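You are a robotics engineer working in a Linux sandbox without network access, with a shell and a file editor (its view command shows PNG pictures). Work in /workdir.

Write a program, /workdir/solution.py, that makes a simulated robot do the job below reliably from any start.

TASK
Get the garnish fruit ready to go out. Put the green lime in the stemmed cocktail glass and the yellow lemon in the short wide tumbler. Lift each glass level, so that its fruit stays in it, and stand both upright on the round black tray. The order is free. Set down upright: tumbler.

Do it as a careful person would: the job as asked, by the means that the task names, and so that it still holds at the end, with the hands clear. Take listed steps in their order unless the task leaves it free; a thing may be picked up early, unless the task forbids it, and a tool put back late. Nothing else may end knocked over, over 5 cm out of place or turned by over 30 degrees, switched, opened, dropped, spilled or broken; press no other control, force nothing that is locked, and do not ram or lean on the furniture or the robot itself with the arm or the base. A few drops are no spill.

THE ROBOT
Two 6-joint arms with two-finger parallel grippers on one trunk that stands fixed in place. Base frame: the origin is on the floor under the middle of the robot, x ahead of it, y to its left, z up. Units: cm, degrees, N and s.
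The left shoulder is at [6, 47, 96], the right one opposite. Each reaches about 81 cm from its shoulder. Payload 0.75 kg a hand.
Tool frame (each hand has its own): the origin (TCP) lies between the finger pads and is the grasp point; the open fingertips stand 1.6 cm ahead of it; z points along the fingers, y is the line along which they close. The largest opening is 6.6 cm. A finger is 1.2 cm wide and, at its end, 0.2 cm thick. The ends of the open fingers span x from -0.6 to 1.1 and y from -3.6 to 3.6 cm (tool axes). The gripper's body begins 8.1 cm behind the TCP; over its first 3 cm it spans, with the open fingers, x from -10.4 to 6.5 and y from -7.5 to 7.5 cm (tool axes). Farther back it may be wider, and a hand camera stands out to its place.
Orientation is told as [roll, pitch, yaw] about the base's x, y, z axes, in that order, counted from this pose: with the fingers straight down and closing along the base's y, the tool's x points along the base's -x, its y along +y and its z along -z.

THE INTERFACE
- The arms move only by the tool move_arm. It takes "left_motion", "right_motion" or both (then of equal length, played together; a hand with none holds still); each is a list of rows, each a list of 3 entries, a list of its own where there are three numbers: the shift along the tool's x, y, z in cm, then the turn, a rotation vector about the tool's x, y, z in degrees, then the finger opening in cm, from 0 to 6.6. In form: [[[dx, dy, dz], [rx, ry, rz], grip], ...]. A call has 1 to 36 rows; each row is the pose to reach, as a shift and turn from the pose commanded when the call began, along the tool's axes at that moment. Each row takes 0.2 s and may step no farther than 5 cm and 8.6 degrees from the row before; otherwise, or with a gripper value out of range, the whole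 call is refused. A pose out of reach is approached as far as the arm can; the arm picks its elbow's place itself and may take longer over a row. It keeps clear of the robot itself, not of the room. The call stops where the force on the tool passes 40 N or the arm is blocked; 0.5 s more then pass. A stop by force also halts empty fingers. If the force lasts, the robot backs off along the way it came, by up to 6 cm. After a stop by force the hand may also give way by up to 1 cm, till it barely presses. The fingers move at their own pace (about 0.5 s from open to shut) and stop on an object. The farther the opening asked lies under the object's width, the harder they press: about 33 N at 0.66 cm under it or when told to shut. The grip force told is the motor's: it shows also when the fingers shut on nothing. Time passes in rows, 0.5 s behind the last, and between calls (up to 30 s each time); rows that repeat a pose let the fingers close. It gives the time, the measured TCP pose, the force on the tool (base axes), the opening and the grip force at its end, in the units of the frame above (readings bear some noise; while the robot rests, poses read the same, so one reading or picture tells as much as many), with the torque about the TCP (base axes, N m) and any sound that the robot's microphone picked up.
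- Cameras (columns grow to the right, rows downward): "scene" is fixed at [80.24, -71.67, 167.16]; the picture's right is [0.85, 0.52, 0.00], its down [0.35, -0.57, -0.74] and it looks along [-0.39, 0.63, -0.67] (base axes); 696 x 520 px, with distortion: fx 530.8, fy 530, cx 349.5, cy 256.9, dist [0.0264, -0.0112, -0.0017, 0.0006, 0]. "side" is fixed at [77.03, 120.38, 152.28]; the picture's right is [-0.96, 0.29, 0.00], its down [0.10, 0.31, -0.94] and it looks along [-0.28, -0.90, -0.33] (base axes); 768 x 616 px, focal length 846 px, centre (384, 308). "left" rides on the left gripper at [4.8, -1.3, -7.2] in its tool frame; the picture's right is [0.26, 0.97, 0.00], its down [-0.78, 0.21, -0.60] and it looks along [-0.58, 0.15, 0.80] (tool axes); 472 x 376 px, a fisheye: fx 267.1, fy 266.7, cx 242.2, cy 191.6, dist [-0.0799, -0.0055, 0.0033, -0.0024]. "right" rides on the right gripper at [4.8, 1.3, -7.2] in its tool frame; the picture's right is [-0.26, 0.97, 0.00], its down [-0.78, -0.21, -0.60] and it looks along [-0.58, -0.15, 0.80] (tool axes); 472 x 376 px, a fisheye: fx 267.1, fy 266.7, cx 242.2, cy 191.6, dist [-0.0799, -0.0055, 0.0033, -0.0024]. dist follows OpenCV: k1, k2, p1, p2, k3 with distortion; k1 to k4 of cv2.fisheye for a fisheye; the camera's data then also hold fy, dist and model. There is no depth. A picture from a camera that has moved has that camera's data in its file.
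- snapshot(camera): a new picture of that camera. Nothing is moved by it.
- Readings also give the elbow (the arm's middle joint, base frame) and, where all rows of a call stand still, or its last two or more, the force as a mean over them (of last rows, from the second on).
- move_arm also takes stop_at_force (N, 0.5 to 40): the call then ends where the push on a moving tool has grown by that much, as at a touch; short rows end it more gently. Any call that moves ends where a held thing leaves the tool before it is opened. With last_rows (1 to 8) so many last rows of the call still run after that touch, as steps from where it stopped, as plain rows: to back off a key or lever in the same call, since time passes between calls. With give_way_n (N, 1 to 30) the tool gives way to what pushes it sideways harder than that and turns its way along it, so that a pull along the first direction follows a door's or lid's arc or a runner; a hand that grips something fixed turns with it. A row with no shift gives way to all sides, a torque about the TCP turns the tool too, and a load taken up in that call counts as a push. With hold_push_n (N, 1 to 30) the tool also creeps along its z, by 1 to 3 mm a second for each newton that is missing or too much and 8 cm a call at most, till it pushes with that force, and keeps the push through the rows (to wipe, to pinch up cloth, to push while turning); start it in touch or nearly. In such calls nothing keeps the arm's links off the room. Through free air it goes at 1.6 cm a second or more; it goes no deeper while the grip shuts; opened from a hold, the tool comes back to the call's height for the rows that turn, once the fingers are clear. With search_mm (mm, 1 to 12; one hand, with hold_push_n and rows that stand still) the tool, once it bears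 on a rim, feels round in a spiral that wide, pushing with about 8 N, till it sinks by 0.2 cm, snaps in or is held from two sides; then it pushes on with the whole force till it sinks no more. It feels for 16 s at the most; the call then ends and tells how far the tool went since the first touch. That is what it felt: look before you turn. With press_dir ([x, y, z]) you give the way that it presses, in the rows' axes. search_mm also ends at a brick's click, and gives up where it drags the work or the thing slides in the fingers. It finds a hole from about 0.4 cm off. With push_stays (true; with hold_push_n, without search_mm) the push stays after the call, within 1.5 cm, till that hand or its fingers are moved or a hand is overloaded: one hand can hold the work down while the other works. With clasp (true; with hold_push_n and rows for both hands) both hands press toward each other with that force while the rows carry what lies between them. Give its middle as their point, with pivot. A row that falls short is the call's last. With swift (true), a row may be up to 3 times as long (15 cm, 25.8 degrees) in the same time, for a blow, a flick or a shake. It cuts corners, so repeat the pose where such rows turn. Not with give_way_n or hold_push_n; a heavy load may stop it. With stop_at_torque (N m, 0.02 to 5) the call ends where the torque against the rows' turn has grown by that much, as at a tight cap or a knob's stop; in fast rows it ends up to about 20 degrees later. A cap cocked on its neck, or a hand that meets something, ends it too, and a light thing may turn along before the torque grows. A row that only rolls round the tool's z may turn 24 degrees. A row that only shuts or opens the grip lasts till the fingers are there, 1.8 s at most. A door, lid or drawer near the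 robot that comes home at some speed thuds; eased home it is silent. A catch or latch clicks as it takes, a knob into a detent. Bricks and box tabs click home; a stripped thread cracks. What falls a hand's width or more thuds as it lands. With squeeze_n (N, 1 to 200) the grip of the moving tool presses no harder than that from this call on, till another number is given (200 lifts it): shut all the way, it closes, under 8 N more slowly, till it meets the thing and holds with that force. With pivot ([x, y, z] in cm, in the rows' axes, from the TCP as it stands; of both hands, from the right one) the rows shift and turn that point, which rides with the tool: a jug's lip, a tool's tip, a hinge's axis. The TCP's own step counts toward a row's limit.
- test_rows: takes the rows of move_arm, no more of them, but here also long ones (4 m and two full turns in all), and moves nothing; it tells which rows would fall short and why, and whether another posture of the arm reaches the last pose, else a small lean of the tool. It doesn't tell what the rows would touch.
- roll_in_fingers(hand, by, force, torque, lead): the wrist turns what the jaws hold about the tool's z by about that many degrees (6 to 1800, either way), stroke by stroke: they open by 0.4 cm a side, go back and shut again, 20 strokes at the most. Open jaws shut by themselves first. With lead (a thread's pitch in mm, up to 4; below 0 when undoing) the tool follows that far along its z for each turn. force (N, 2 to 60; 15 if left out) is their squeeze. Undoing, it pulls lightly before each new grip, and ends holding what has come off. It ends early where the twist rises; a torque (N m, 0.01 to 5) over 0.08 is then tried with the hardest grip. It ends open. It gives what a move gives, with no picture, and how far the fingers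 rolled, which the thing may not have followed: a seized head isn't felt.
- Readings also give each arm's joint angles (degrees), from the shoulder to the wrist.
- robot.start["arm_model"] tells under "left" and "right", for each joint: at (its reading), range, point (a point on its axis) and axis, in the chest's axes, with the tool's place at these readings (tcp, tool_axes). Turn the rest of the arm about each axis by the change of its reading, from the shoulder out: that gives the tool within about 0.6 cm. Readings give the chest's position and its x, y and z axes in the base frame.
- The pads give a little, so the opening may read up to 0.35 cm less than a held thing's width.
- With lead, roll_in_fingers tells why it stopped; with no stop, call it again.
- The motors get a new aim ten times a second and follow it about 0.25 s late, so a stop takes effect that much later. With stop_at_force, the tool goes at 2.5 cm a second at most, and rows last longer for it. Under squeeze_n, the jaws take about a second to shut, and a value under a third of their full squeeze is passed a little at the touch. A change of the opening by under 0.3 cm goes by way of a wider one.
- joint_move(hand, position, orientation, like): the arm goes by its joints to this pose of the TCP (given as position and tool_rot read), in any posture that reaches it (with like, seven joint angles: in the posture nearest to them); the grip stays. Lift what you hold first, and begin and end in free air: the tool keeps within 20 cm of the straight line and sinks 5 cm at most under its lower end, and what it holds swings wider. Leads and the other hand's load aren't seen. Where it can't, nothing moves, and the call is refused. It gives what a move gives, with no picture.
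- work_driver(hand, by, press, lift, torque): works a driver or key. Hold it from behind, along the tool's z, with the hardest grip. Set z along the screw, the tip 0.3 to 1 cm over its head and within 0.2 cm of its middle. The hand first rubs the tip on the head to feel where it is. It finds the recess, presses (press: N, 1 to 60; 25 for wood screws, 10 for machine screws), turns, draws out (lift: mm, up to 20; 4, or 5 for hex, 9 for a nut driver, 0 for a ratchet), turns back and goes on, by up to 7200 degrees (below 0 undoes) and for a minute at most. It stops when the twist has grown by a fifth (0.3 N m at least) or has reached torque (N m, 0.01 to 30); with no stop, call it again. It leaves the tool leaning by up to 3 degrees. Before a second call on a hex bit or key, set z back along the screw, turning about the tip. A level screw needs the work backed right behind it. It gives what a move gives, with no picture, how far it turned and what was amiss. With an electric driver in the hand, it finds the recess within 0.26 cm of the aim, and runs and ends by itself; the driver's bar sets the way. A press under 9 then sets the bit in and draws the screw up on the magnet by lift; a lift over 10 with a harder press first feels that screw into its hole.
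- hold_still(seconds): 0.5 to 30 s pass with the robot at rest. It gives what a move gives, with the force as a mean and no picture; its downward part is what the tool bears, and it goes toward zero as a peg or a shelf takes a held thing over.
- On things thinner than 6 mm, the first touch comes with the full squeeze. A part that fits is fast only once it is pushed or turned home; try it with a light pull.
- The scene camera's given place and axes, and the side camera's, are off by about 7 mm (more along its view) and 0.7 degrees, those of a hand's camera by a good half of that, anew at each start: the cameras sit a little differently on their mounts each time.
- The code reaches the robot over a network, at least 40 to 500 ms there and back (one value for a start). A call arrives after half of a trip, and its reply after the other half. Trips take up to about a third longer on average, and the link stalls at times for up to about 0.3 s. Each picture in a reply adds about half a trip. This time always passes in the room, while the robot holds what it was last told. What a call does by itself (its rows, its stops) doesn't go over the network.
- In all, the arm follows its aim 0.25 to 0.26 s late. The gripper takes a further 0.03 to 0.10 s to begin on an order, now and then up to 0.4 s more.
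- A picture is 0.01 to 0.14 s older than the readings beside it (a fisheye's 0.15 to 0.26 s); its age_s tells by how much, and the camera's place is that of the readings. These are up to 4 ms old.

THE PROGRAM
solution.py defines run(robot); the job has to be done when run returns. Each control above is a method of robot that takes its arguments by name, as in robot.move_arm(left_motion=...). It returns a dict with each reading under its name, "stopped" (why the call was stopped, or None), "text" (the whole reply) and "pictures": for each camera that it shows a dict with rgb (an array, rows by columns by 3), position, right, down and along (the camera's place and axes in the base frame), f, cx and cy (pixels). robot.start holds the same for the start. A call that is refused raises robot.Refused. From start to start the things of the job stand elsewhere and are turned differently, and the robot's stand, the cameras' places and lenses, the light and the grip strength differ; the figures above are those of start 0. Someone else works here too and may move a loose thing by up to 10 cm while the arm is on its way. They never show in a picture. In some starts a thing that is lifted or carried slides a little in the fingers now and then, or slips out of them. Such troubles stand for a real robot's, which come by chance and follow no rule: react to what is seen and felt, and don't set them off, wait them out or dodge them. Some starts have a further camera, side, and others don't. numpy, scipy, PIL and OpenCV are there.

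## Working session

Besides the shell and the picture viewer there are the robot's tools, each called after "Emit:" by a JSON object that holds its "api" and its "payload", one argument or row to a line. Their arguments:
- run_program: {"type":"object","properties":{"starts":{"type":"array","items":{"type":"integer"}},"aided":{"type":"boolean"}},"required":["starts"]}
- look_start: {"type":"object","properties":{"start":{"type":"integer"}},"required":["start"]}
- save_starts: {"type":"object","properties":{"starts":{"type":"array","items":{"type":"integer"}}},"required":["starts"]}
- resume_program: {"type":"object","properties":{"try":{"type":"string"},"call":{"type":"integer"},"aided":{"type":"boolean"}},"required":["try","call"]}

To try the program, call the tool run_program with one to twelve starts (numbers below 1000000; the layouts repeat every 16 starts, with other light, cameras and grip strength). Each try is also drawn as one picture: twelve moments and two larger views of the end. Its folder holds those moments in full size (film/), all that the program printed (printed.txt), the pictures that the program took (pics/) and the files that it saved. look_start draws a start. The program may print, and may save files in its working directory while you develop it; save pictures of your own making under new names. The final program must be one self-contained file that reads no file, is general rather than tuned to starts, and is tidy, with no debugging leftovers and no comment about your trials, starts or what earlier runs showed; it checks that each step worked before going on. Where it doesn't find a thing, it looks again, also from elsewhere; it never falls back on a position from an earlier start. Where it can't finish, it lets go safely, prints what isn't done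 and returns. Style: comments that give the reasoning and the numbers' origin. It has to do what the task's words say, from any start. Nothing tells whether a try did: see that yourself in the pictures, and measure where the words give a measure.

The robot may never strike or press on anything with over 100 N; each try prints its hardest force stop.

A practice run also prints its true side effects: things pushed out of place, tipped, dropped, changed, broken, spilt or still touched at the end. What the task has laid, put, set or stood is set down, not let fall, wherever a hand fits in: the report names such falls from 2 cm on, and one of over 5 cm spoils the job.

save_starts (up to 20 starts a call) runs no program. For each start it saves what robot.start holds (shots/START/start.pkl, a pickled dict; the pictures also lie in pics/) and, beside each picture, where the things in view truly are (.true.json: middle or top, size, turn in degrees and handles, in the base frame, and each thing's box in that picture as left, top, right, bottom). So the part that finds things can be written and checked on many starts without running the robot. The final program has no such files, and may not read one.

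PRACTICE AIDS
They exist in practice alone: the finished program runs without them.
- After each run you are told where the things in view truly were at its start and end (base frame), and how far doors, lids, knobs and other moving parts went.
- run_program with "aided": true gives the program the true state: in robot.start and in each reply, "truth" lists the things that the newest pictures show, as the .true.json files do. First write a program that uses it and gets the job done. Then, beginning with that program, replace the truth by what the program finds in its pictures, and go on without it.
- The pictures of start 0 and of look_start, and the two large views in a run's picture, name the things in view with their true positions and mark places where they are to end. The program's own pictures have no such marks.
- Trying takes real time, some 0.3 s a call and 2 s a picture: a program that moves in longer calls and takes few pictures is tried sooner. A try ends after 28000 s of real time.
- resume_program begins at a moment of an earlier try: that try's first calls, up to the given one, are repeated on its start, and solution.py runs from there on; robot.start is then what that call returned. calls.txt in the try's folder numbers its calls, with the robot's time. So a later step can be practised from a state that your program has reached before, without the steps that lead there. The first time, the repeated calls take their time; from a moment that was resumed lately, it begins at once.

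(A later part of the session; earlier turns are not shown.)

Emit:
{"api": "run_program", "payload": {
  "starts": [97,100,103,104,105,106,108,109],
  "aided": true
}}

```text
start 97: the program ran to its end; ended at 52 s after 37 calls; force stops 0; side effects: none; picture: runs/019_start97/film.png
truly, at the start (base frame, cm): lime middle [46.0, -32.0, 92.3], turned -112.0 degrees; cocktail glass middle [56.9, -26.2, 97.0], turned -164.0 degrees; lemon middle [37.4, 28.9, 92.8], turned -125.0 degrees; tumbler middle [62.1, 28.0, 94.6], turned -86.0 degrees; round tray middle [48.2, 3.6, 91.2], turned -87.0 degrees; sponge middle [42.0, -61.0, 91.6]; plastic cup middle [45.0, 71.0, 94.4], turned -90.0 degrees; plastic cup middle [56.0, 71.0, 94.4], turned 10.0 degrees; plastic cup middle [41.0, 81.0, 94.4], turned 60.0 degrees
truly, at the end (base frame, cm): lime middle [46.0, -32.0, 92.3], turned -112.0 degrees; cocktail glass middle [56.9, -26.2, 97.0], turned -164.0 degrees; lemon middle [37.3, 29.1, 92.8], turned -126.0 degrees; tumbler middle [62.1, 28.0, 94.6], turned -86.0 degrees; round tray middle [48.2, 3.6, 91.2], turned -87.0 degrees; sponge middle [42.0, -61.0, 91.6]; lane three send button middle [65.7, 17.0, 90.2], slid to -0.0 (shut 0.0, open 0.2); lane two send button middle [67.1, 40.2, 90.2], slid to -0.0 (shut 0.0, open 0.2); plastic cup middle [45.0, 71.0, 94.4], turned -90.0 degrees; plastic cup middle [56.0, 71.0, 94.4], turned 10.0 degrees
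truly, parts that move: lane two send button slides from 0 (shut) to 2 (open) mm: -0 at the start, -0 to -0 on the way, -0 at the end; lane three send button slides from 0 (shut) to 2 (open) mm: -0 at the start, -0 to -0 on the way, -0 at the end; lane five send button slides from 0 (shut) to 2 (open) mm: -0 at the start, -0 to -0 on the way, -0 at the end; lane four send button slides from 0 (shut) to 2 (open) mm: -0 at the start, -0 to -0 on the way, -0 at the end; lane one send button slides from 0 (shut) to 2 (open) mm: -0 at the start, -0 to -0 on the way, -0 at the end
 line 1480, in run
    try: _run(_Proxy(robot))
         ~~~~^^^^^^^^^^^^^^^
  File "solution.py", line 1397, in run
    if persist(serving.advance, 9):
       ~~~~~~~^^^^^^^^^^^^^^^^^^^^
  File "solution.py", line 1383, in persist
    if step():
       ~~~~^^
  File "solution.py", line 991, in advance
    self.fill()
    ~~~~~~~~~^^
  File "solution.py", line 1212, in fill
    self.insert()
    ~~~~~~~~~~~^^
  File "solution.py", line 1190, in insert
    pose = hovering(*self.close_in(viewing, hovering))
                     ~~~~~~~~~~~~~^^^^^^^^^^^^^^^^^^^
  File "solution.py", line 1494, in close_in
    if _once(self, 'early', self.filled): self.bar.places[self.glass] = self.bar.places[self.glass] + _off()
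       ~~~~~^^^^^^^^^^^^^^^^^^^^^^^^^^^^
  File "solution.py", line 1488, in _once
    if key in _used: return False
       ^^^^^^^^^^^^
TypeError: unhashable type: 'numpy.ndarray'

start 100: the program ran to its end; ended at 62 s after 37 calls; force stops 0; side effects: none; picture: runs/019_start100/film.png
truly, at the start (base frame, cm): lime middle [38.5, -38.3, 92.3], turned 28.0 degrees; cocktail glass middle [53.7, -37.8, 97.0], turned -18.0 degrees; lemon middle [40.3, 26.5, 92.8], turned -53.0 degrees; tumbler middle [52.6, 17.2, 94.6], turned -44.0 degrees; round tray middle [46.0, -10.0, 91.3], turned -90.0 degrees; plastic cup middle [40.0, 56.0, 94.4], turned -90.0 degrees; plastic cup middle [36.0, 66.0, 94.4], turned 60.0 degrees; plastic cup middle [51.0, 56.0, 94.4], turned 10.0 degrees; plastic cup middle [47.0, 65.0, 94.4], turned -40.0 degrees; sponge middle [37.0, -76.0, 91.6]; tall glass middle [40.0, 79.0, 97.5], turned -90.0 degrees; lane five send button middle [62.9, -44.4, 90.2], slid to -0.0 (shut 0.0, open 0.2); jigger middle [60.0, 68.0, 94.4], turned -90.0 degrees; lane one send button middle [65.0, 48.7, 90.2], slid to -0.0 (shut 0.0, open 0.2)
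truly, at the end (base frame, cm): lime middle [38.5, -38.3, 92.3], turned 28.0 degrees; cocktail glass middle [53.7, -37.8, 97.0], turned -18.0 degrees; lemon middle [40.0, 26.6, 92.8], turned -54.0 degrees; tumbler middle [52.6, 17.2, 94.6], turned -44.0 degrees; round tray middle [46.0, -10.0, 91.3], turned -90.0 degrees; lane two send button middle [62.1, 25.2, 90.2], slid to -0.0 (shut 0.0, open 0.2); plastic cup middle [40.0, 56.0, 94.4], turned -90.0 degrees; plastic cup middle [51.0, 56.0, 94.4], turned 10.0 degrees; lane three send button middle [60.7, 2.0, 90.2], slid to -0.0 (shut 0.0, open 0.2); sponge middle [37.0, -76.0, 91.6]; plastic cup middle [47.0, 65.0, 94.4], turned -40.0 degrees; plastic cup middle [36.0, 66.0, 94.4], turned 60.0 degrees; lane five send button middle [62.9, -44.4, 90.2], slid to -0.0 (shut 0.0, open 0.2)
truly, parts that move: lane five send button slides from 0 (shut) to 2 (open) mm: -0 at the start, -0 to -0 on the way, -0 at the end; lane one send button slides from 0 (shut) to 2 (open) mm: -0 at the start, -0 to -0 on the way, -0 at the end; lane two send button slides from 0 (shut) to 2 (open) mm: -0 at the start, -0 to -0 on the way, -0 at the end; lane three send button slides from 0 (shut) to 2 (open) mm: -0 at the start, -0 to -0 on the way, -0 at the end; lane four send button slides from 0 (shut) to 2 (open) mm: -0 at the start, -0 to -0 on the way, -0 at the end; lane six send button slides from 0 (shut) to 2 (open) mm: -0 at the start, -0 to -0 on the way, -0 at the end
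 line 1480, in run
    try: _run(_Proxy(robot))
         ~~~~^^^^^^^^^^^^^^^
  File "solution.py", line 1397, in run
    if persist(serving.advance, 9):
       ~~~~~~~^^^^^^^^^^^^^^^^^^^^
  File "solution.py", line 1383, in persist
    if step():
       ~~~~^^
  File "solution.py", line 991, in advance
    self.fill()
    ~~~~~~~~~^^
  File "solution.py", line 1212, in fill
    self.insert()
    ~~~~~~~~~~~^^
  File "solution.py", line 1190, in insert
    pose = hovering(*self.close_in(viewing, hovering))
                     ~~~~~~~~~~~~~^^^^^^^^^^^^^^^^^^^
  File "solution.py", line 1494, in close_in
    if _once(self, 'early', self.filled): self.bar.places[self.glass] = self.bar.places[self.glass] + _off()
       ~~~~~^^^^^^^^^^^^^^^^^^^^^^^^^^^^
  File "solution.py", line 1488, in _once
    if key in _used: return False
       ^^^^^^^^^^^^
TypeError: unhashable type: 'numpy.ndarray'

start 103: the program ran to its end; ended at 60 s after 37 calls; force stops 0; side effects: none; picture: runs/019_start103/film.png
truly, at the start (base frame, cm): lime middle [37.3, -31.1, 92.3], turned 150.0 degrees; cocktail glass middle [54.3, -28.0, 97.0], turned 112.0 degrees; lemon middle [37.3, 36.3, 92.8], turned 27.0 degrees; tumbler middle [57.9, 37.3, 94.6], turned 24.0 degrees; round tray middle [51.0, 5.0, 91.3], turned -90.0 degrees; sponge middle [42.0, -61.0, 91.6]; plastic cup middle [45.0, 71.0, 94.4], turned -90.0 degrees; plastic cup middle [56.0, 71.0, 94.4], turned 10.0 degrees; plastic cup middle [41.0, 81.0, 94.4], turned 60.0 degrees
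truly, at the end (base frame, cm): lime middle [37.3, -31.1, 92.3], turned 150.0 degrees; cocktail glass middle [54.3, -28.0, 97.0], turned 112.0 degrees; lemon middle [37.3, 36.6, 92.8], turned 27.0 degrees; tumbler middle [57.9, 37.3, 94.6], turned 24.0 degrees; round tray middle [51.0, 5.0, 91.3], turned -90.0 degrees; sponge middle [42.0, -61.0, 91.6]; lane two send button middle [67.1, 40.2, 90.2], slid to -0.0 (shut 0.0, open 0.2); lane three send button middle [65.7, 17.0, 90.2], slid to -0.0 (shut 0.0, open 0.2); plastic cup middle [45.0, 71.0, 94.4], turned -90.0 degrees; plastic cup middle [56.0, 71.0, 94.4], turned 10.0 degrees; lane one send button middle [70.0, 63.7, 90.2], slid to -0.0 (shut 0.0, open 0.2)
truly, parts that move: lane two send button slides from 0 (shut) to 2 (open) mm: -0 at the start, -0 to -0 on the way, -0 at the end; lane three send button slides from 0 (shut) to 2 (open) mm: -0 at the start, -0 to -0 on the way, -0 at the end; lane five send button slides from 0 (shut) to 2 (open) mm: -0 at the start, -0 to -0 on the way, -0 at the end; lane four send button slides from 0 (shut) to 2 (open) mm: -0 at the start, -0 to -0 on the way, -0 at the end; lane one send button slides from 0 (shut) to 2 (open) mm: -0 at the start, -0 to -0 on the way, -0 at the end
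 line 1480, in run
    try: _run(_Proxy(robot))
         ~~~~^^^^^^^^^^^^^^^
  File "solution.py", line 1397, in run
    if persist(serving.advance, 9):
       ~~~~~~~^^^^^^^^^^^^^^^^^^^^
  File "solution.py", line 1383, in persist
    if step():
       ~~~~^^
  File "solution.py", line 991, in advance
    self.fill()
    ~~~~~~~~~^^
  File "solution.py", line 1212, in fill
    self.insert()
    ~~~~~~~~~~~^^
  File "solution.py", line 1190, in insert
    pose = hovering(*self.close_in(viewing, hovering))
                     ~~~~~~~~~~~~~^^^^^^^^^^^^^^^^^^^
  File "solution.py", line 1494, in close_in
    if _once(self, 'early', self.filled): self.bar.places[self.glass] = self.bar.places[self.glass] + _off()
       ~~~~~^^^^^^^^^^^^^^^^^^^^^^^^^^^^
  File "solution.py", line 1488, in _once
    if key in _used: return False
       ^^^^^^^^^^^^
TypeError: unhashable type: 'numpy.ndarray'

start 104: the program ran to its end; ended at 68 s after 42 calls; force stops 0; side effects: none; picture: runs/019_start104/film.png
truly, at the start (base frame, cm): lime middle [39.3, -26.4, 92.3], turned 177.0 degrees; cocktail glass middle [50.1, -29.3, 97.0], turned 74.0 degrees; lemon middle [29.5, 38.3, 92.8], turned 13.0 degrees; tumbler middle [48.9, 32.5, 94.6], turned 141.0 degrees; round tray middle [37.3, 1.3, 91.2], turned -84.0 degrees; sponge middle [32.0, -61.0, 91.6]; plastic cup middle [35.0, 71.0, 94.4], turned -90.0 degrees; plastic cup middle [46.0, 71.0, 94.4], turned 10.0 degrees; lane two send button middle [57.1, 40.2, 90.2], slid to -0.0 (shut 0.0, open 0.2); plastic cup middle [31.0, 81.0, 94.4], turned 60.0 degrees; lane six send button middle [61.3, -52.7, 90.2], slid to -0.0 (shut 0.0, open 0.2); plastic cup middle [42.0, 80.0, 94.4], turned -40.0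 degrees; lane five send button middle [57.9, -29.4, 90.2], slid to -0.0 (shut 0.0, open 0.2); lane one send button middle [60.0, 63.7, 90.2], slid to -0.0 (shut 0.0, open 0.2); coaster middle [35.0, -82.0, 91.5], turned -76.0 degrees; coaster middle [35.0, -82.0, 90.9], turned -83.0 degrees
truly, at the end (base frame, cm): lime middle [39.3, -26.4, 92.3], turned 177.0 degrees; cocktail glass middle [50.1, -29.3, 97.0], turned 74.0 degrees; lemon middle [29.5, 38.4, 92.8], turned 13.0 degrees; tumbler middle [48.9, 32.5, 94.6], turned 141.0 degrees; round tray middle [37.3, 1.3, 91.2], turned -84.0 degrees; sponge middle [32.0, -61.0, 91.6]; lane two send button middle [57.1, 40.2, 90.2], slid to -0.0 (shut 0.0, open 0.2); plastic cup middle [35.0, 71.0, 94.4], turned -90.0 degrees; lane three send button middle [55.7, 17.0, 90.2], slid to -0.0 (shut 0.0, open 0.2); plastic cup middle [46.0, 71.0, 94.4], turned 10.0 degrees; lane one send button middle [60.0, 63.7, 90.2], slid to -0.0 (shut 0.0, open 0.2); lane six send button middle [61.3, -52.7, 90.2], slid to -0.0 (shut 0.0, open 0.2); lane five send button middle [57.9, -29.4, 90.2], slid to -0.0 (shut 0.0, open 0.2); plastic cup middle [31.0, 81.0, 94.4], turned 60.0 degrees; coaster middle [35.0, -82.0, 91.5], turned -76.0 degrees; coaster middle [35.0, -82.0, 90.9], turned -83.0 degrees
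truly, parts that move: lane two send button slides from 0 (shut) to 2 (open) mm: -0 at the start, -0 to -0 on the way, -0 at the end; lane six send button slides from 0 (shut) to 2 (open) mm: -0 at the start, -0 to -0 on the way, -0 at the end; lane five send button slides from 0 (shut) to 2 (open) mm: -0 at the start, -0 to -0 on the way, -0 at the end; lane one send button slides from 0 (shut) to 2 (open) mm: -0 at the start, -0 to -0 on the way, -0 at the end; lane three send button slides from 0 (shut) to 2 (open) mm: -0 at the start, -0 to -0 on the way, -0 at the end; lane four send button slides from 0 (shut) to 2 (open) mm: -0 at the start, -0 to -0 on the way, -0 at the end
 line 1480, in run
    try: _run(_Proxy(robot))
         ~~~~^^^^^^^^^^^^^^^
  File "solution.py", line 1397, in run
    if persist(serving.advance, 9):
       ~~~~~~~^^^^^^^^^^^^^^^^^^^^
  File "solution.py", line 1383, in persist
    if step():
       ~~~~^^
  File "solution.py", line 991, in advance
    self.fill()
    ~~~~~~~~~^^
  File "solution.py", line 1212, in fill
    self.insert()
    ~~~~~~~~~~~^^
  File "solution.py", line 1190, in insert
    pose = hovering(*self.close_in(viewing, hovering))
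                     ~~~~~~~~~~~~~^^^^^^^^^^^^^^^^^^^
  File "solution.py", line 1494, in close_in
    if _once(self, 'early', self.filled): self.bar.places[self.glass] = self.bar.places[self.glass] + _off()
       ~~~~~^^^^^^^^^^^^^^^^^^^^^^^^^^^^
  File "solution.py", line 1488, in _once
    if key in _used: return False
       ^^^^^^^^^^^^
TypeError: unhashable type: 'numpy.ndarray'

start 105: the program ran to its end; ended at 69 s after 42 calls; force stops 0; side effects: none; picture: runs/019_start105/film.png
truly, at the start (base frame, cm): lime middle [32.5, -37.8, 92.3], turned -108.0 degrees; cocktail glass middle [45.5, -34.0, 97.0], turned 162.0 degrees; lemon middle [44.8, 25.9, 92.8], turned 82.0 degrees; tumbler middle [56.7, 27.1, 94.6], turned -89.0 degrees; round tray middle [46.0, 0.0, 91.3], turned -90.0 degrees; plastic cup middle [40.0, 66.0, 94.4], turned -90.0 degrees; sponge middle [37.0, -66.0, 91.6]; plastic cup middle [51.0, 66.0, 94.4], turned 10.0 degrees; plastic cup middle [36.0, 76.0, 94.4], turned 60.0 degrees; plastic cup middle [47.0, 75.0, 94.4], turned -40.0 degrees; lane two send button middle [62.1, 35.2, 90.2], slid to -0.0 (shut 0.0, open 0.2); lane five send button middle [62.9, -34.4, 90.2], slid to -0.0 (shut 0.0, open 0.2); lane one send button middle [65.0, 58.7, 90.2], slid to -0.0 (shut 0.0, open 0.2)
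truly, at the end (base frame, cm): lime middle [32.5, -37.8, 92.3], turned -108.0 degrees; cocktail glass middle [45.5, -34.0, 97.0], turned 162.0 degrees; lemon middle [44.9, 25.8, 92.8], turned 82.0 degrees; tumbler middle [56.7, 27.1, 94.6], turned -89.0 degrees; round tray middle [46.0, 0.0, 91.3], turned -90.0 degrees; lane three send button middle [60.7, 12.0, 90.2], slid to -0.0 (shut 0.0, open 0.2); lane two send button middle [62.1, 35.2, 90.2], slid to -0.0 (shut 0.0, open 0.2); sponge middle [37.0, -66.0, 91.6]; lane four send button middle [61.1, -11.1, 90.2], slid to -0.0 (shut 0.0, open 0.2); lane one send button middle [65.0, 58.7, 90.2], slid to -0.0 (shut 0.0, open 0.2); plastic cup middle [40.0, 66.0, 94.4], turned -90.0 degrees; plastic cup middle [51.0, 66.0, 94.4], turned 10.0 degrees; lane five send button middle [62.9, -34.4, 90.2], slid to -0.0 (shut 0.0, open 0.2)
truly, parts that move: lane two send button slides from 0 (shut) to 2 (open) mm: -0 at the start, -0 to -0 on the way, -0 at the end; lane five send button slides from 0 (shut) to 2 (open) mm: -0 at the start, -0 to -0 on the way, -0 at the end; lane one send button slides from 0 (shut) to 2 (open) mm: -0 at the start, -0 to -0 on the way, -0 at the end; lane three send button slides from 0 (shut) to 2 (open) mm: -0 at the start, -0 to -0 on the way, -0 at the end; lane four send button slides from 0 (shut) to 2 (open) mm: -0 at the start, -0 to -0 on the way, -0 at the end; lane six send button slides from 0 (shut) to 2 (open) mm: -0 at the start, -0 to -0 on the way, -0 at the end
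 line 1480, in run
    try: _run(_Proxy(robot))
         ~~~~^^^^^^^^^^^^^^^
  File "solution.py", line 1397, in run
    if persist(serving.advance, 9):
       ~~~~~~~^^^^^^^^^^^^^^^^^^^^
  File "solution.py", line 1383, in persist
    if step():
       ~~~~^^
  File "solution.py", line 991, in advance
    self.fill()
    ~~~~~~~~~^^
  File "solution.py", line 1212, in fill
    self.insert()
    ~~~~~~~~~~~^^
  File "solution.py", line 1190, in insert
    pose = hovering(*self.close_in(viewing, hovering))
                     ~~~~~~~~~~~~~^^^^^^^^^^^^^^^^^^^
  File "solution.py", line 1494, in close_in
    if _once(self, 'early', self.filled): self.bar.places[self.glass] = self.bar.places[self.glass] + _off()
       ~~~~~^^^^^^^^^^^^^^^^^^^^^^^^^^^^
  File "solution.py", line 1488, in _once
    if key in _used: return False
       ^^^^^^^^^^^^
TypeError: unhashable type: 'numpy.ndarray'

start 106: the program ran to its end; ended at 52 s after 37 calls; force stops 0; side effects: none; picture: runs/019_start106/film.png
truly, at the start (base frame, cm): lime middle [45.0, -27.3, 92.3], turned 132.0 degrees; cocktail glass middle [60.8, -35.6, 97.0], turned 58.0 degrees; lemon middle [44.9, 24.4, 92.8], turned 109.0 degrees; tumbler middle [61.5, 26.7, 94.6], turned -158.0 degrees; round tray middle [56.0, 0.0, 91.3], turned -90.0 degrees; sponge middle [47.0, -66.0, 91.6]; plastic cup middle [50.0, 66.0, 94.4], turned -90.0 degrees; plastic cup middle [46.0, 76.0, 94.4], turned 60.0 degrees; plastic cup middle [61.0, 66.0, 94.4], turned 10.0 degrees; plastic cup middle [57.0, 75.0, 94.4], turned -40.0 degrees
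truly, at the end (base frame, cm): lime middle [45.0, -27.3, 92.3], turned 132.0 degrees; cocktail glass middle [60.8, -35.6, 97.0], turned 58.0 degrees; lemon middle [44.8, 24.4, 92.8], turned 109.0 degrees; tumbler middle [61.5, 26.7, 94.6], turned -158.0 degrees; round tray middle [56.0, 0.0, 91.3], turned -90.0 degrees; lane two send button middle [72.1, 35.2, 90.2], slid to -0.0 (shut 0.0, open 0.2); lane three send button middle [70.7, 12.0, 90.2], slid to -0.0 (shut 0.0, open 0.2); sponge middle [47.0, -66.0, 91.6]; plastic cup middle [50.0, 66.0, 94.4], turned -90.0 degrees; plastic cup middle [61.0, 66.0, 94.4], turned 10.0 degrees; lane one send button middle [75.0, 58.7, 90.2], slid to -0.0 (shut 0.0, open 0.2)
truly, parts that move: lane two send button slides from 0 (shut) to 2 (open) mm: -0 at the start, -0 to -0 on the way, -0 at the end; lane three send button slides from 0 (shut) to 2 (open) mm: -0 at the start, -0 to -0 on the way, -0 at the end; lane five send button slides from 0 (shut) to 2 (open) mm: -0 at the start, -0 to -0 on the way, -0 at the end; lane four send button slides from 0 (shut) to 2 (open) mm: -0 at the start, -0 to -0 on the way, -0 at the end; lane one send button slides from 0 (shut) to 2 (open) mm: -0 at the start, -0 to -0 on the way, -0 at the end
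 line 1480, in run
    try: _run(_Proxy(robot))
         ~~~~^^^^^^^^^^^^^^^
  File "solution.py", line 1397, in run
    if persist(serving.advance, 9):
       ~~~~~~~^^^^^^^^^^^^^^^^^^^^
  File "solution.py", line 1383, in persist
    if step():
       ~~~~^^
  File "solution.py", line 991, in advance
    self.fill()
    ~~~~~~~~~^^
  File "solution.py", line 1212, in fill
    self.insert()
    ~~~~~~~~~~~^^
  File "solution.py", line 1190, in insert
    pose = hovering(*self.close_in(viewing, hovering))
                     ~~~~~~~~~~~~~^^^^^^^^^^^^^^^^^^^
  File "solution.py", line 1494, in close_in
    if _once(self, 'early', self.filled): self.bar.places[self.glass] = self.bar.places[self.glass] + _off()
       ~~~~~^^^^^^^^^^^^^^^^^^^^^^^^^^^^
  File "solution.py", line 1488, in _once
    if key in _used: return False
       ^^^^^^^^^^^^
TypeError: unhashable type: 'numpy.ndarray'

start 108: the program ran to its end; ended at 53 s after 38 calls; force stops 0; side effects: none; picture: runs/019_start108/film.png
truly, at the start (base frame, cm): lime middle [33.3, -18.3, 92.3], turned 75.0 degrees; cocktail glass middle [49.5, -31.7, 97.0], turned 61.0 degrees; lemon middle [28.2, 39.7, 92.8], turned 66.0 degrees; tumbler middle [50.7, 31.3, 94.6], turned 142.0 degrees; round tray middle [41.0, 5.0, 91.3], turned -90.0 degrees; sponge middle [32.0, -61.0, 91.6]; plastic cup middle [35.0, 71.0, 94.4], turned -90.0 degrees; plastic cup middle [46.0, 71.0, 94.4], turned 10.0 degrees; lane two send button middle [57.1, 40.2, 90.2], slid to -0.0 (shut 0.0, open 0.2); plastic cup middle [31.0, 81.0, 94.4], turned 60.0 degrees; lane six send button middle [61.3, -52.7, 90.2], slid to -0.0 (shut 0.0, open 0.2); plastic cup middle [42.0, 80.0, 94.4], turned -40.0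 degrees; lane five send button middle [57.9, -29.4, 90.2], slid to -0.0 (shut 0.0, open 0.2); coaster middle [35.0, -82.0, 91.5], turned -76.0 degrees; lane one send button middle [60.0, 63.7, 90.2], slid to -0.0 (shut 0.0, open 0.2); coaster middle [35.0, -82.0, 90.9], turned -83.0 degrees
truly, at the end (base frame, cm): lime middle [33.3, -18.3, 92.3], turned 75.0 degrees; cocktail glass middle [49.5, -31.7, 97.0], turned 61.0 degrees; lemon middle [28.1, 39.8, 92.8], turned 66.0 degrees; tumbler middle [50.7, 31.3, 94.6], turned 142.0 degrees; round tray middle [41.0, 5.0, 91.3], turned -90.0 degrees; sponge middle [32.0, -61.0, 91.6]; lane two send button middle [57.1, 40.2, 90.2], slid to -0.0 (shut 0.0, open 0.2); plastic cup middle [35.0, 71.0, 94.4], turned -90.0 degrees; plastic cup middle [46.0, 71.0, 94.4], turned 10.0 degrees; lane three send button middle [55.7, 17.0, 90.2], slid to -0.0 (shut 0.0, open 0.2); lane one send button middle [60.0, 63.7, 90.2], slid to -0.0 (shut 0.0, open 0.2); plastic cup middle [31.0, 81.0, 94.4], turned 60.0 degrees; plastic cup middle [42.0, 80.0, 94.4], turned -40.0 degrees; lane six send button middle [61.3, -52.7, 90.2], slid to -0.0 (shut 0.0, open 0.2); lane five send button middle [57.9, -29.4, 90.2], slid to -0.0 (shut 0.0, open 0.2)
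truly, parts that move: lane two send button slides from 0 (shut) to 2 (open) mm: -0 at the start, -0 to -0 on the way, -0 at the end; lane six send button slides from 0 (shut) to 2 (open) mm: -0 at the start, -0 to -0 on the way, -0 at the end; lane five send button slides from 0 (shut) to 2 (open) mm: -0 at the start, -0 to -0 on the way, -0 at the end; lane one send button slides from 0 (shut) to 2 (open) mm: -0 at the start, -0 to -0 on the way, -0 at the end; lane three send button slides from 0 (shut) to 2 (open) mm: -0 at the start, -0 to -0 on the way, -0 at the end; lane four send button slides from 0 (shut) to 2 (open) mm: -0 at the start, -0 to -0 on the way, -0 at the end
 line 1480, in run
    try: _run(_Proxy(robot))
         ~~~~^^^^^^^^^^^^^^^
  File "solution.py", line 1397, in run
    if persist(serving.advance, 9):
       ~~~~~~~^^^^^^^^^^^^^^^^^^^^
  File "solution.py", line 1383, in persist
    if step():
       ~~~~^^
  File "solution.py", line 991, in advance
    self.fill()
    ~~~~~~~~~^^
  File "solution.py", line 1212, in fill
    self.insert()
    ~~~~~~~~~~~^^
  File "solution.py", line 1190, in insert
    pose = hovering(*self.close_in(viewing, hovering))
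                     ~~~~~~~~~~~~~^^^^^^^^^^^^^^^^^^^
  File "solution.py", line 1494, in close_in
    if _once(self, 'early', self.filled): self.bar.places[self.glass] = self.bar.places[self.glass] + _off()
       ~~~~~^^^^^^^^^^^^^^^^^^^^^^^^^^^^
  File "solution.py", line 1488, in _once
    if key in _used: return False
       ^^^^^^^^^^^^
TypeError: unhashable type: 'numpy.ndarray'

start 109: the program ran to its end; ended at 59 s after 37 calls; force stops 0; side effects: none; picture: runs/019_start109/film.png
truly, at the start (base frame, cm): lime middle [46.0, -23.1, 92.3], turned -29.0 degrees; cocktail glass middle [60.3, -29.2, 97.0], turned -157.0 degrees; lemon middle [45.3, 33.5, 92.8], turned -39.0 degrees; tumbler middle [60.1, 37.2, 94.6], turned -167.0 degrees; round tray middle [51.0, 5.0, 91.3], turned -90.0 degrees; sponge middle [42.0, -61.0, 91.6]; plastic cup middle [45.0, 71.0, 94.4], turned -90.0 degrees; plastic cup middle [56.0, 71.0, 94.4], turned 10.0 degrees; plastic cup middle [41.0, 81.0, 94.4], turned 60.0 degrees
truly, at the end (base frame, cm): lime middle [46.0, -23.1, 92.3], turned -29.0 degrees; cocktail glass middle [60.3, -29.2, 97.0], turned -157.0 degrees; lemon middle [45.1, 33.5, 92.8], turned -39.0 degrees; tumbler middle [60.1, 37.2, 94.6], turned -167.0 degrees; round tray middle [51.0, 5.0, 91.3], turned -90.0 degrees; lane two send button middle [67.1, 40.2, 90.2], slid to -0.0 (shut 0.0, open 0.2); lane three send button middle [65.7, 17.0, 90.2], slid to -0.0 (shut 0.0, open 0.2); sponge middle [42.0, -61.0, 91.6]; plastic cup middle [45.0, 71.0, 94.4], turned -90.0 degrees; plastic cup middle [56.0, 71.0, 94.4], turned 10.0 degrees; lane one send button middle [70.0, 63.7, 90.2], slid to -0.0 (shut 0.0,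 open 0.2)
truly, parts that move: lane two send button slides from 0 (shut) to 2 (open) mm: -0 at the start, -0 to -0 on the way, -0 at the end; lane three send button slides from 0 (shut) to 2 (open) mm: -0 at the start, -0 to -0 on the way, -0 at the end; lane five send button slides from 0 (shut) to 2 (open) mm: -0 at the start, -0 to -0 on the way, -0 at the end; lane four send button slides from 0 (shut) to 2 (open) mm: -0 at the start, -0 to -0 on the way, -0 at the end; lane one send button slides from 0 (shut) to 2 (open) mm: -0 at the start, -0 to -0 on the way, -0 at the end
 line 1480, in run
    try: _run(_Proxy(robot))
         ~~~~^^^^^^^^^^^^^^^
  File "solution.py", line 1397, in run
    if persist(serving.advance, 9):
       ~~~~~~~^^^^^^^^^^^^^^^^^^^^
  File "solution.py", line 1383, in persist
    if step():
       ~~~~^^
  File "solution.py", line 991, in advance
    self.fill()
    ~~~~~~~~~^^
  File "solution.py", line 1212, in fill
    self.insert()
    ~~~~~~~~~~~^^
  File "solution.py", line 1190, in insert
    pose = hovering(*self.close_in(viewing, hovering))
                     ~~~~~~~~~~~~~^^^^^^^^^^^^^^^^^^^
  File "solution.py", line 1494, in close_in
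    if _once(self, 'early', self.filled): self.bar.places[self.glass] = self.bar.places[self.glass] + _off()
       ~~~~~^^^^^^^^^^^^^^^^^^^^^^^^^^^^
  File "solution.py", line 1488, in _once
    if key in _used: return False
       ^^^^^^^^^^^^
TypeError: unhashable type: 'numpy.ndarray'
```

```bash
cd /workdir && ls && cat mk.sh && cat src/inj.py && cat src/dev.py && wc -l src/*.py
```

```text
dv.py
ed.py
err.pkl
ev.py
g.sh
mk.sh
mkx.sh
old
pics
runs
shots
solution.py
src
start0
t1.py
t10.py
t11.py
t12.py
t13.py
t14.py
t15.py
t16.py
t17.py
t18.py
t2.py
t3.py
t4.py
t5.py
t6.py
t7.py
t8.py
t9.py
tools.py
v
#!/bin/bash
cd /workdir; cat src/p1_head.py src/p2_vision.py src/p3_hand.py src/p4_job.py > solution.py
[ -n "$1" ] && cat src/dev.py >> solution.py
[ -n "$2" ] && cat src/$2.py >> solution.py
python -c "import ast;ast.parse(open('solution.py').read())"; awk 'length>100{print FILENAME": "FNR}' src/p?_*.py; wc -l solution.py

# ======================= wrong beliefs, standing in for moved things (not in the final program)
_rng = [None]; _used = set()
def _once(*key):
    if key in _used: return False
    _used.add(key); return _rng[0].random() < .6
def _off(low=4):
    d = _rng[0].uniform(low, 10) * direction(_rng[0].uniform(0, 360)); _log('INJECT', _where(), d); return d
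_ci, _fg, _ff, _cross = Serving.close_in, Serving.find_glass, Serving.find_fruit, Load.follow_slide
def close_in(self, *a):
    if _once(self, 'early', self.filled): self.bar.places[self.glass] = self.bar.places[self.glass] + _off()
    return _ci(self, *a)
def find_glass(self, *a):
    p, foot = _fg(self, *a)
    if sys._getframe(1).f_code.co_name == 'close_in' and _once(self, 'late', self.filled):
        foot = foot + _off(3); self.bar.places[self.glass] = self.bar.ground(foot)
    return p, foot
def find_fruit(self):
    s = _ff(self)
    if _once(self, 'fruit'): s = self.lying = s._replace(middle=s.middle + _off())
    return s
def follow_slide(self):
    if apart(self.place, self.bar.tray) < 16 and _once(self.glass, 'tray'):
        d = _off() * .5
        for g, p in self.bar.places.items(): self.bar.places[g] = p + d * self.bar.on_tray(p)
        self.bar.tray = self.bar.tray + d
    _cross(self)
Serving.close_in, Serving.find_glass, Serving.find_fruit, Load.follow_slide = close_in, find_glass, find_fruit, follow_slide
_run2 = run
def run(robot):
    _rng[0] = np.random.default_rng(int(np.asarray(robot.start['pictures']['scene']['rgb']).sum())); _run2(robot)


# ======================= development logging (not in the final program)
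import pickle, sys, traceback, copy
np.set_printoptions(suppress=True, precision=2, linewidth=200)
_T, _TXT, _PICS, _CALLS = {}, [], [], [0, 0.0]
def _log(*a): _TXT.append('%3d %5.1f ' % tuple(_CALLS) + ' '.join(str(x) for x in a))
def _take(r):
    for t in r.get('truth') or []:
        _T[t['name']] = t
def _true(name): return np.array(_T[name]['centre']) if name in _T else np.zeros(3)
def _where():
    f = sys._getframe(2); out = []
    while f:
        if isinstance(f.f_locals.get('self'), (Bar, Serving, Load)) and f.f_code.co_name not in ('overview', 'advance', '<genexpr>', '<lambda>'): out.append(f.f_code.co_name)
        f = f.f_back
    return '/'.join(out[:2][::-1])
class _Proxy:
    def __init__(s, robot): s.r, s.start, s.Refused, s.last = robot, robot.start, robot.Refused, {}; _take(robot.start)
    def changes(s):
        out = []
        for n in ('lemon', 'lime', 'tumbler', 'cocktail glass', 'round tray'):
            if n in _T:
                v = (*_T[n]['centre'], _T[n]['tilt'])
                if n not in s.last or np.abs(np.subtract(v, s.last[n]) * [1, 1, 1, .1]).max() > .15: out.append('%s%s' % (n[:4], list(v))); s.last[n] = v
        return ' '.join(out)
    def snapshot(s, camera):
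        r = s.r.snapshot(camera=camera); _CALLS[0] += 1; _take(r)
        c = s.changes()
        if c: _log('  snap', c)
        return r
    def move_arm(s, **k):
        r = s.r.move_arm(**k); _CALLS[0] += 1; _CALLS[1] = r['time_s']; _take(r)
        side = 'left' if 'left_motion' in k else 'right'; aim = sys._getframe(1).f_locals['aims'][-1]; p = np.array(r[side + '_position'])
        _log(side[0], _where(), sys._getframe(2).f_code.co_name.replace('_drive', ''), len(k[side + '_motion']), p.round(1), 'e', (p - aim.point).round(1), 'F%d' % np.linalg.norm(r[side + '_wrist_force']), 'w', r[side + '_width'],
             'q', np.array(r[side + '_joint angles'][4:]).round().astype(int), s.changes(), r['stopped'] or '', *[l for l in r['text'].split('\n') if 'heard' in l or 'out of reach' in l])
        return r
def _keep(picture):
    if not hasattr(picture, 'n'):
        picture.n = len(_PICS)
        d = {k: v for k, v in picture.__dict__.items() if k not in ('_colours', '_edges')}
        d['rgb'] = d['rgb'].astype(np.uint8); d['free'] = d['free'].astype(np.uint8); d['truth'] = dict(_T); d['uses'] = []; d['where'] = _where(); d['call'] = _CALLS[0]
        _PICS.append(d)
    return picture.n
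def _wrap(cls, name, after):
    f = getattr(cls, name)
    def g(*a, **k):
        r = f(*a, **k); after(r, *a, **k); return r
    setattr(cls, name, g)
def _looked(r, hand): r.hand = (*hand.pose, hand.width, hand.joints, hand.side); _keep(r)
_wrap(Hand, 'look', _looked)
_wrap(Bar, 'overview', lambda r, *a: _keep(r))
def _located(r, g, p, near, favour):
    near = near[0]
    radius = float(favour(r[1]))
    _PICS[_keep(p)]['uses'].append(('glass', g.name, near, radius, r))
    _log('   P%d' % p.n, 'hand' if p.fisheye else 'SCENE', g.name, '%.2f(+%.2f)' % (r[0], radius), 'err', r[1] - _true(g.name) + g.height / 2 * UP)
_wrap(Glass, 'locate', _located)
def _fruit(r, f, p, *a):
    S = r if isinstance(r, list) else [r] if r else []
    _PICS[_keep(p)]['uses'].append(('fruit', f.name, a, [tuple(s) for s in S]))
    t = _T.get(f.name, {})
    _log('   P%d' % p.n, 'hand' if p.fisheye else 'SCENE', f.name, *['err %s yaw %.0f rise %.0f/%s mis %.3f' % (s.middle - _true(f.name), wrap(2 * (heading(s.axis) - t.get('yaw', 0))) / 2, np.degrees(np.arcsin(abs(s.axis[2]))), t.get('tilt'), s.misfit) for s in S])
_wrap(Fruit, 'lying', _fruit); _wrap(Fruit, 'around', _fruit)
_wrap(Fruit, 'shows_at', lambda r, f, p, *a: sys._getframe(2).f_code.co_name != 'favour' and _log('   P%d' % _keep(p), f.name, 'shows', r))
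_wrap(Bar, 'calibrate', lambda r, j: _log('CAL tray err', j.tray - _true('round tray'), 'shift', j.scene_shift, [h.offsets for h in j.hands]))
_wrap(Bar, 'follow_tray', lambda r, j: _log('   tray err', j.tray - _true('round tray')) if apart(j.tray, _true('round tray')) > .9 and _T else 0)
_wrap(Load, 'follow_slide', lambda r, l: _log('   hang %.1f first %.1f true %.1f' % (l.hang, l.first_hang, l.hand.height - _true(l.glass.name)[2] + l.glass.height / 2)))
_print = print
def print(*a): _print('%.0fs' % _CALLS[1], *a); _log('PRINT', *a)
_run = run
def run(robot):
    try: _run(_Proxy(robot))
    except Exception: _print(traceback.format_exc()[-900:])
    finally:
        open('log.txt', 'w').write('\n'.join(_TXT) + '\n'); pickle.dump(_PICS, open('log.pkl', 'wb'))
   49 src/base0.py
   76 src/dev.py
   23 src/e1.py
   72 src/e2.py
   67 src/e3.py
   32 src/e4.py
   31 src/inj.py
   13 src/kin.py
   84 src/p1_head.py
  442 src/p2_vision.py
  313 src/p3_hand.py
  568 src/p4_job.py
  106 src/vis0.py
   29 src/x0.py
   22 src/x1.py
   12 src/x2.py
   25 src/x3.py
 1964 total
```

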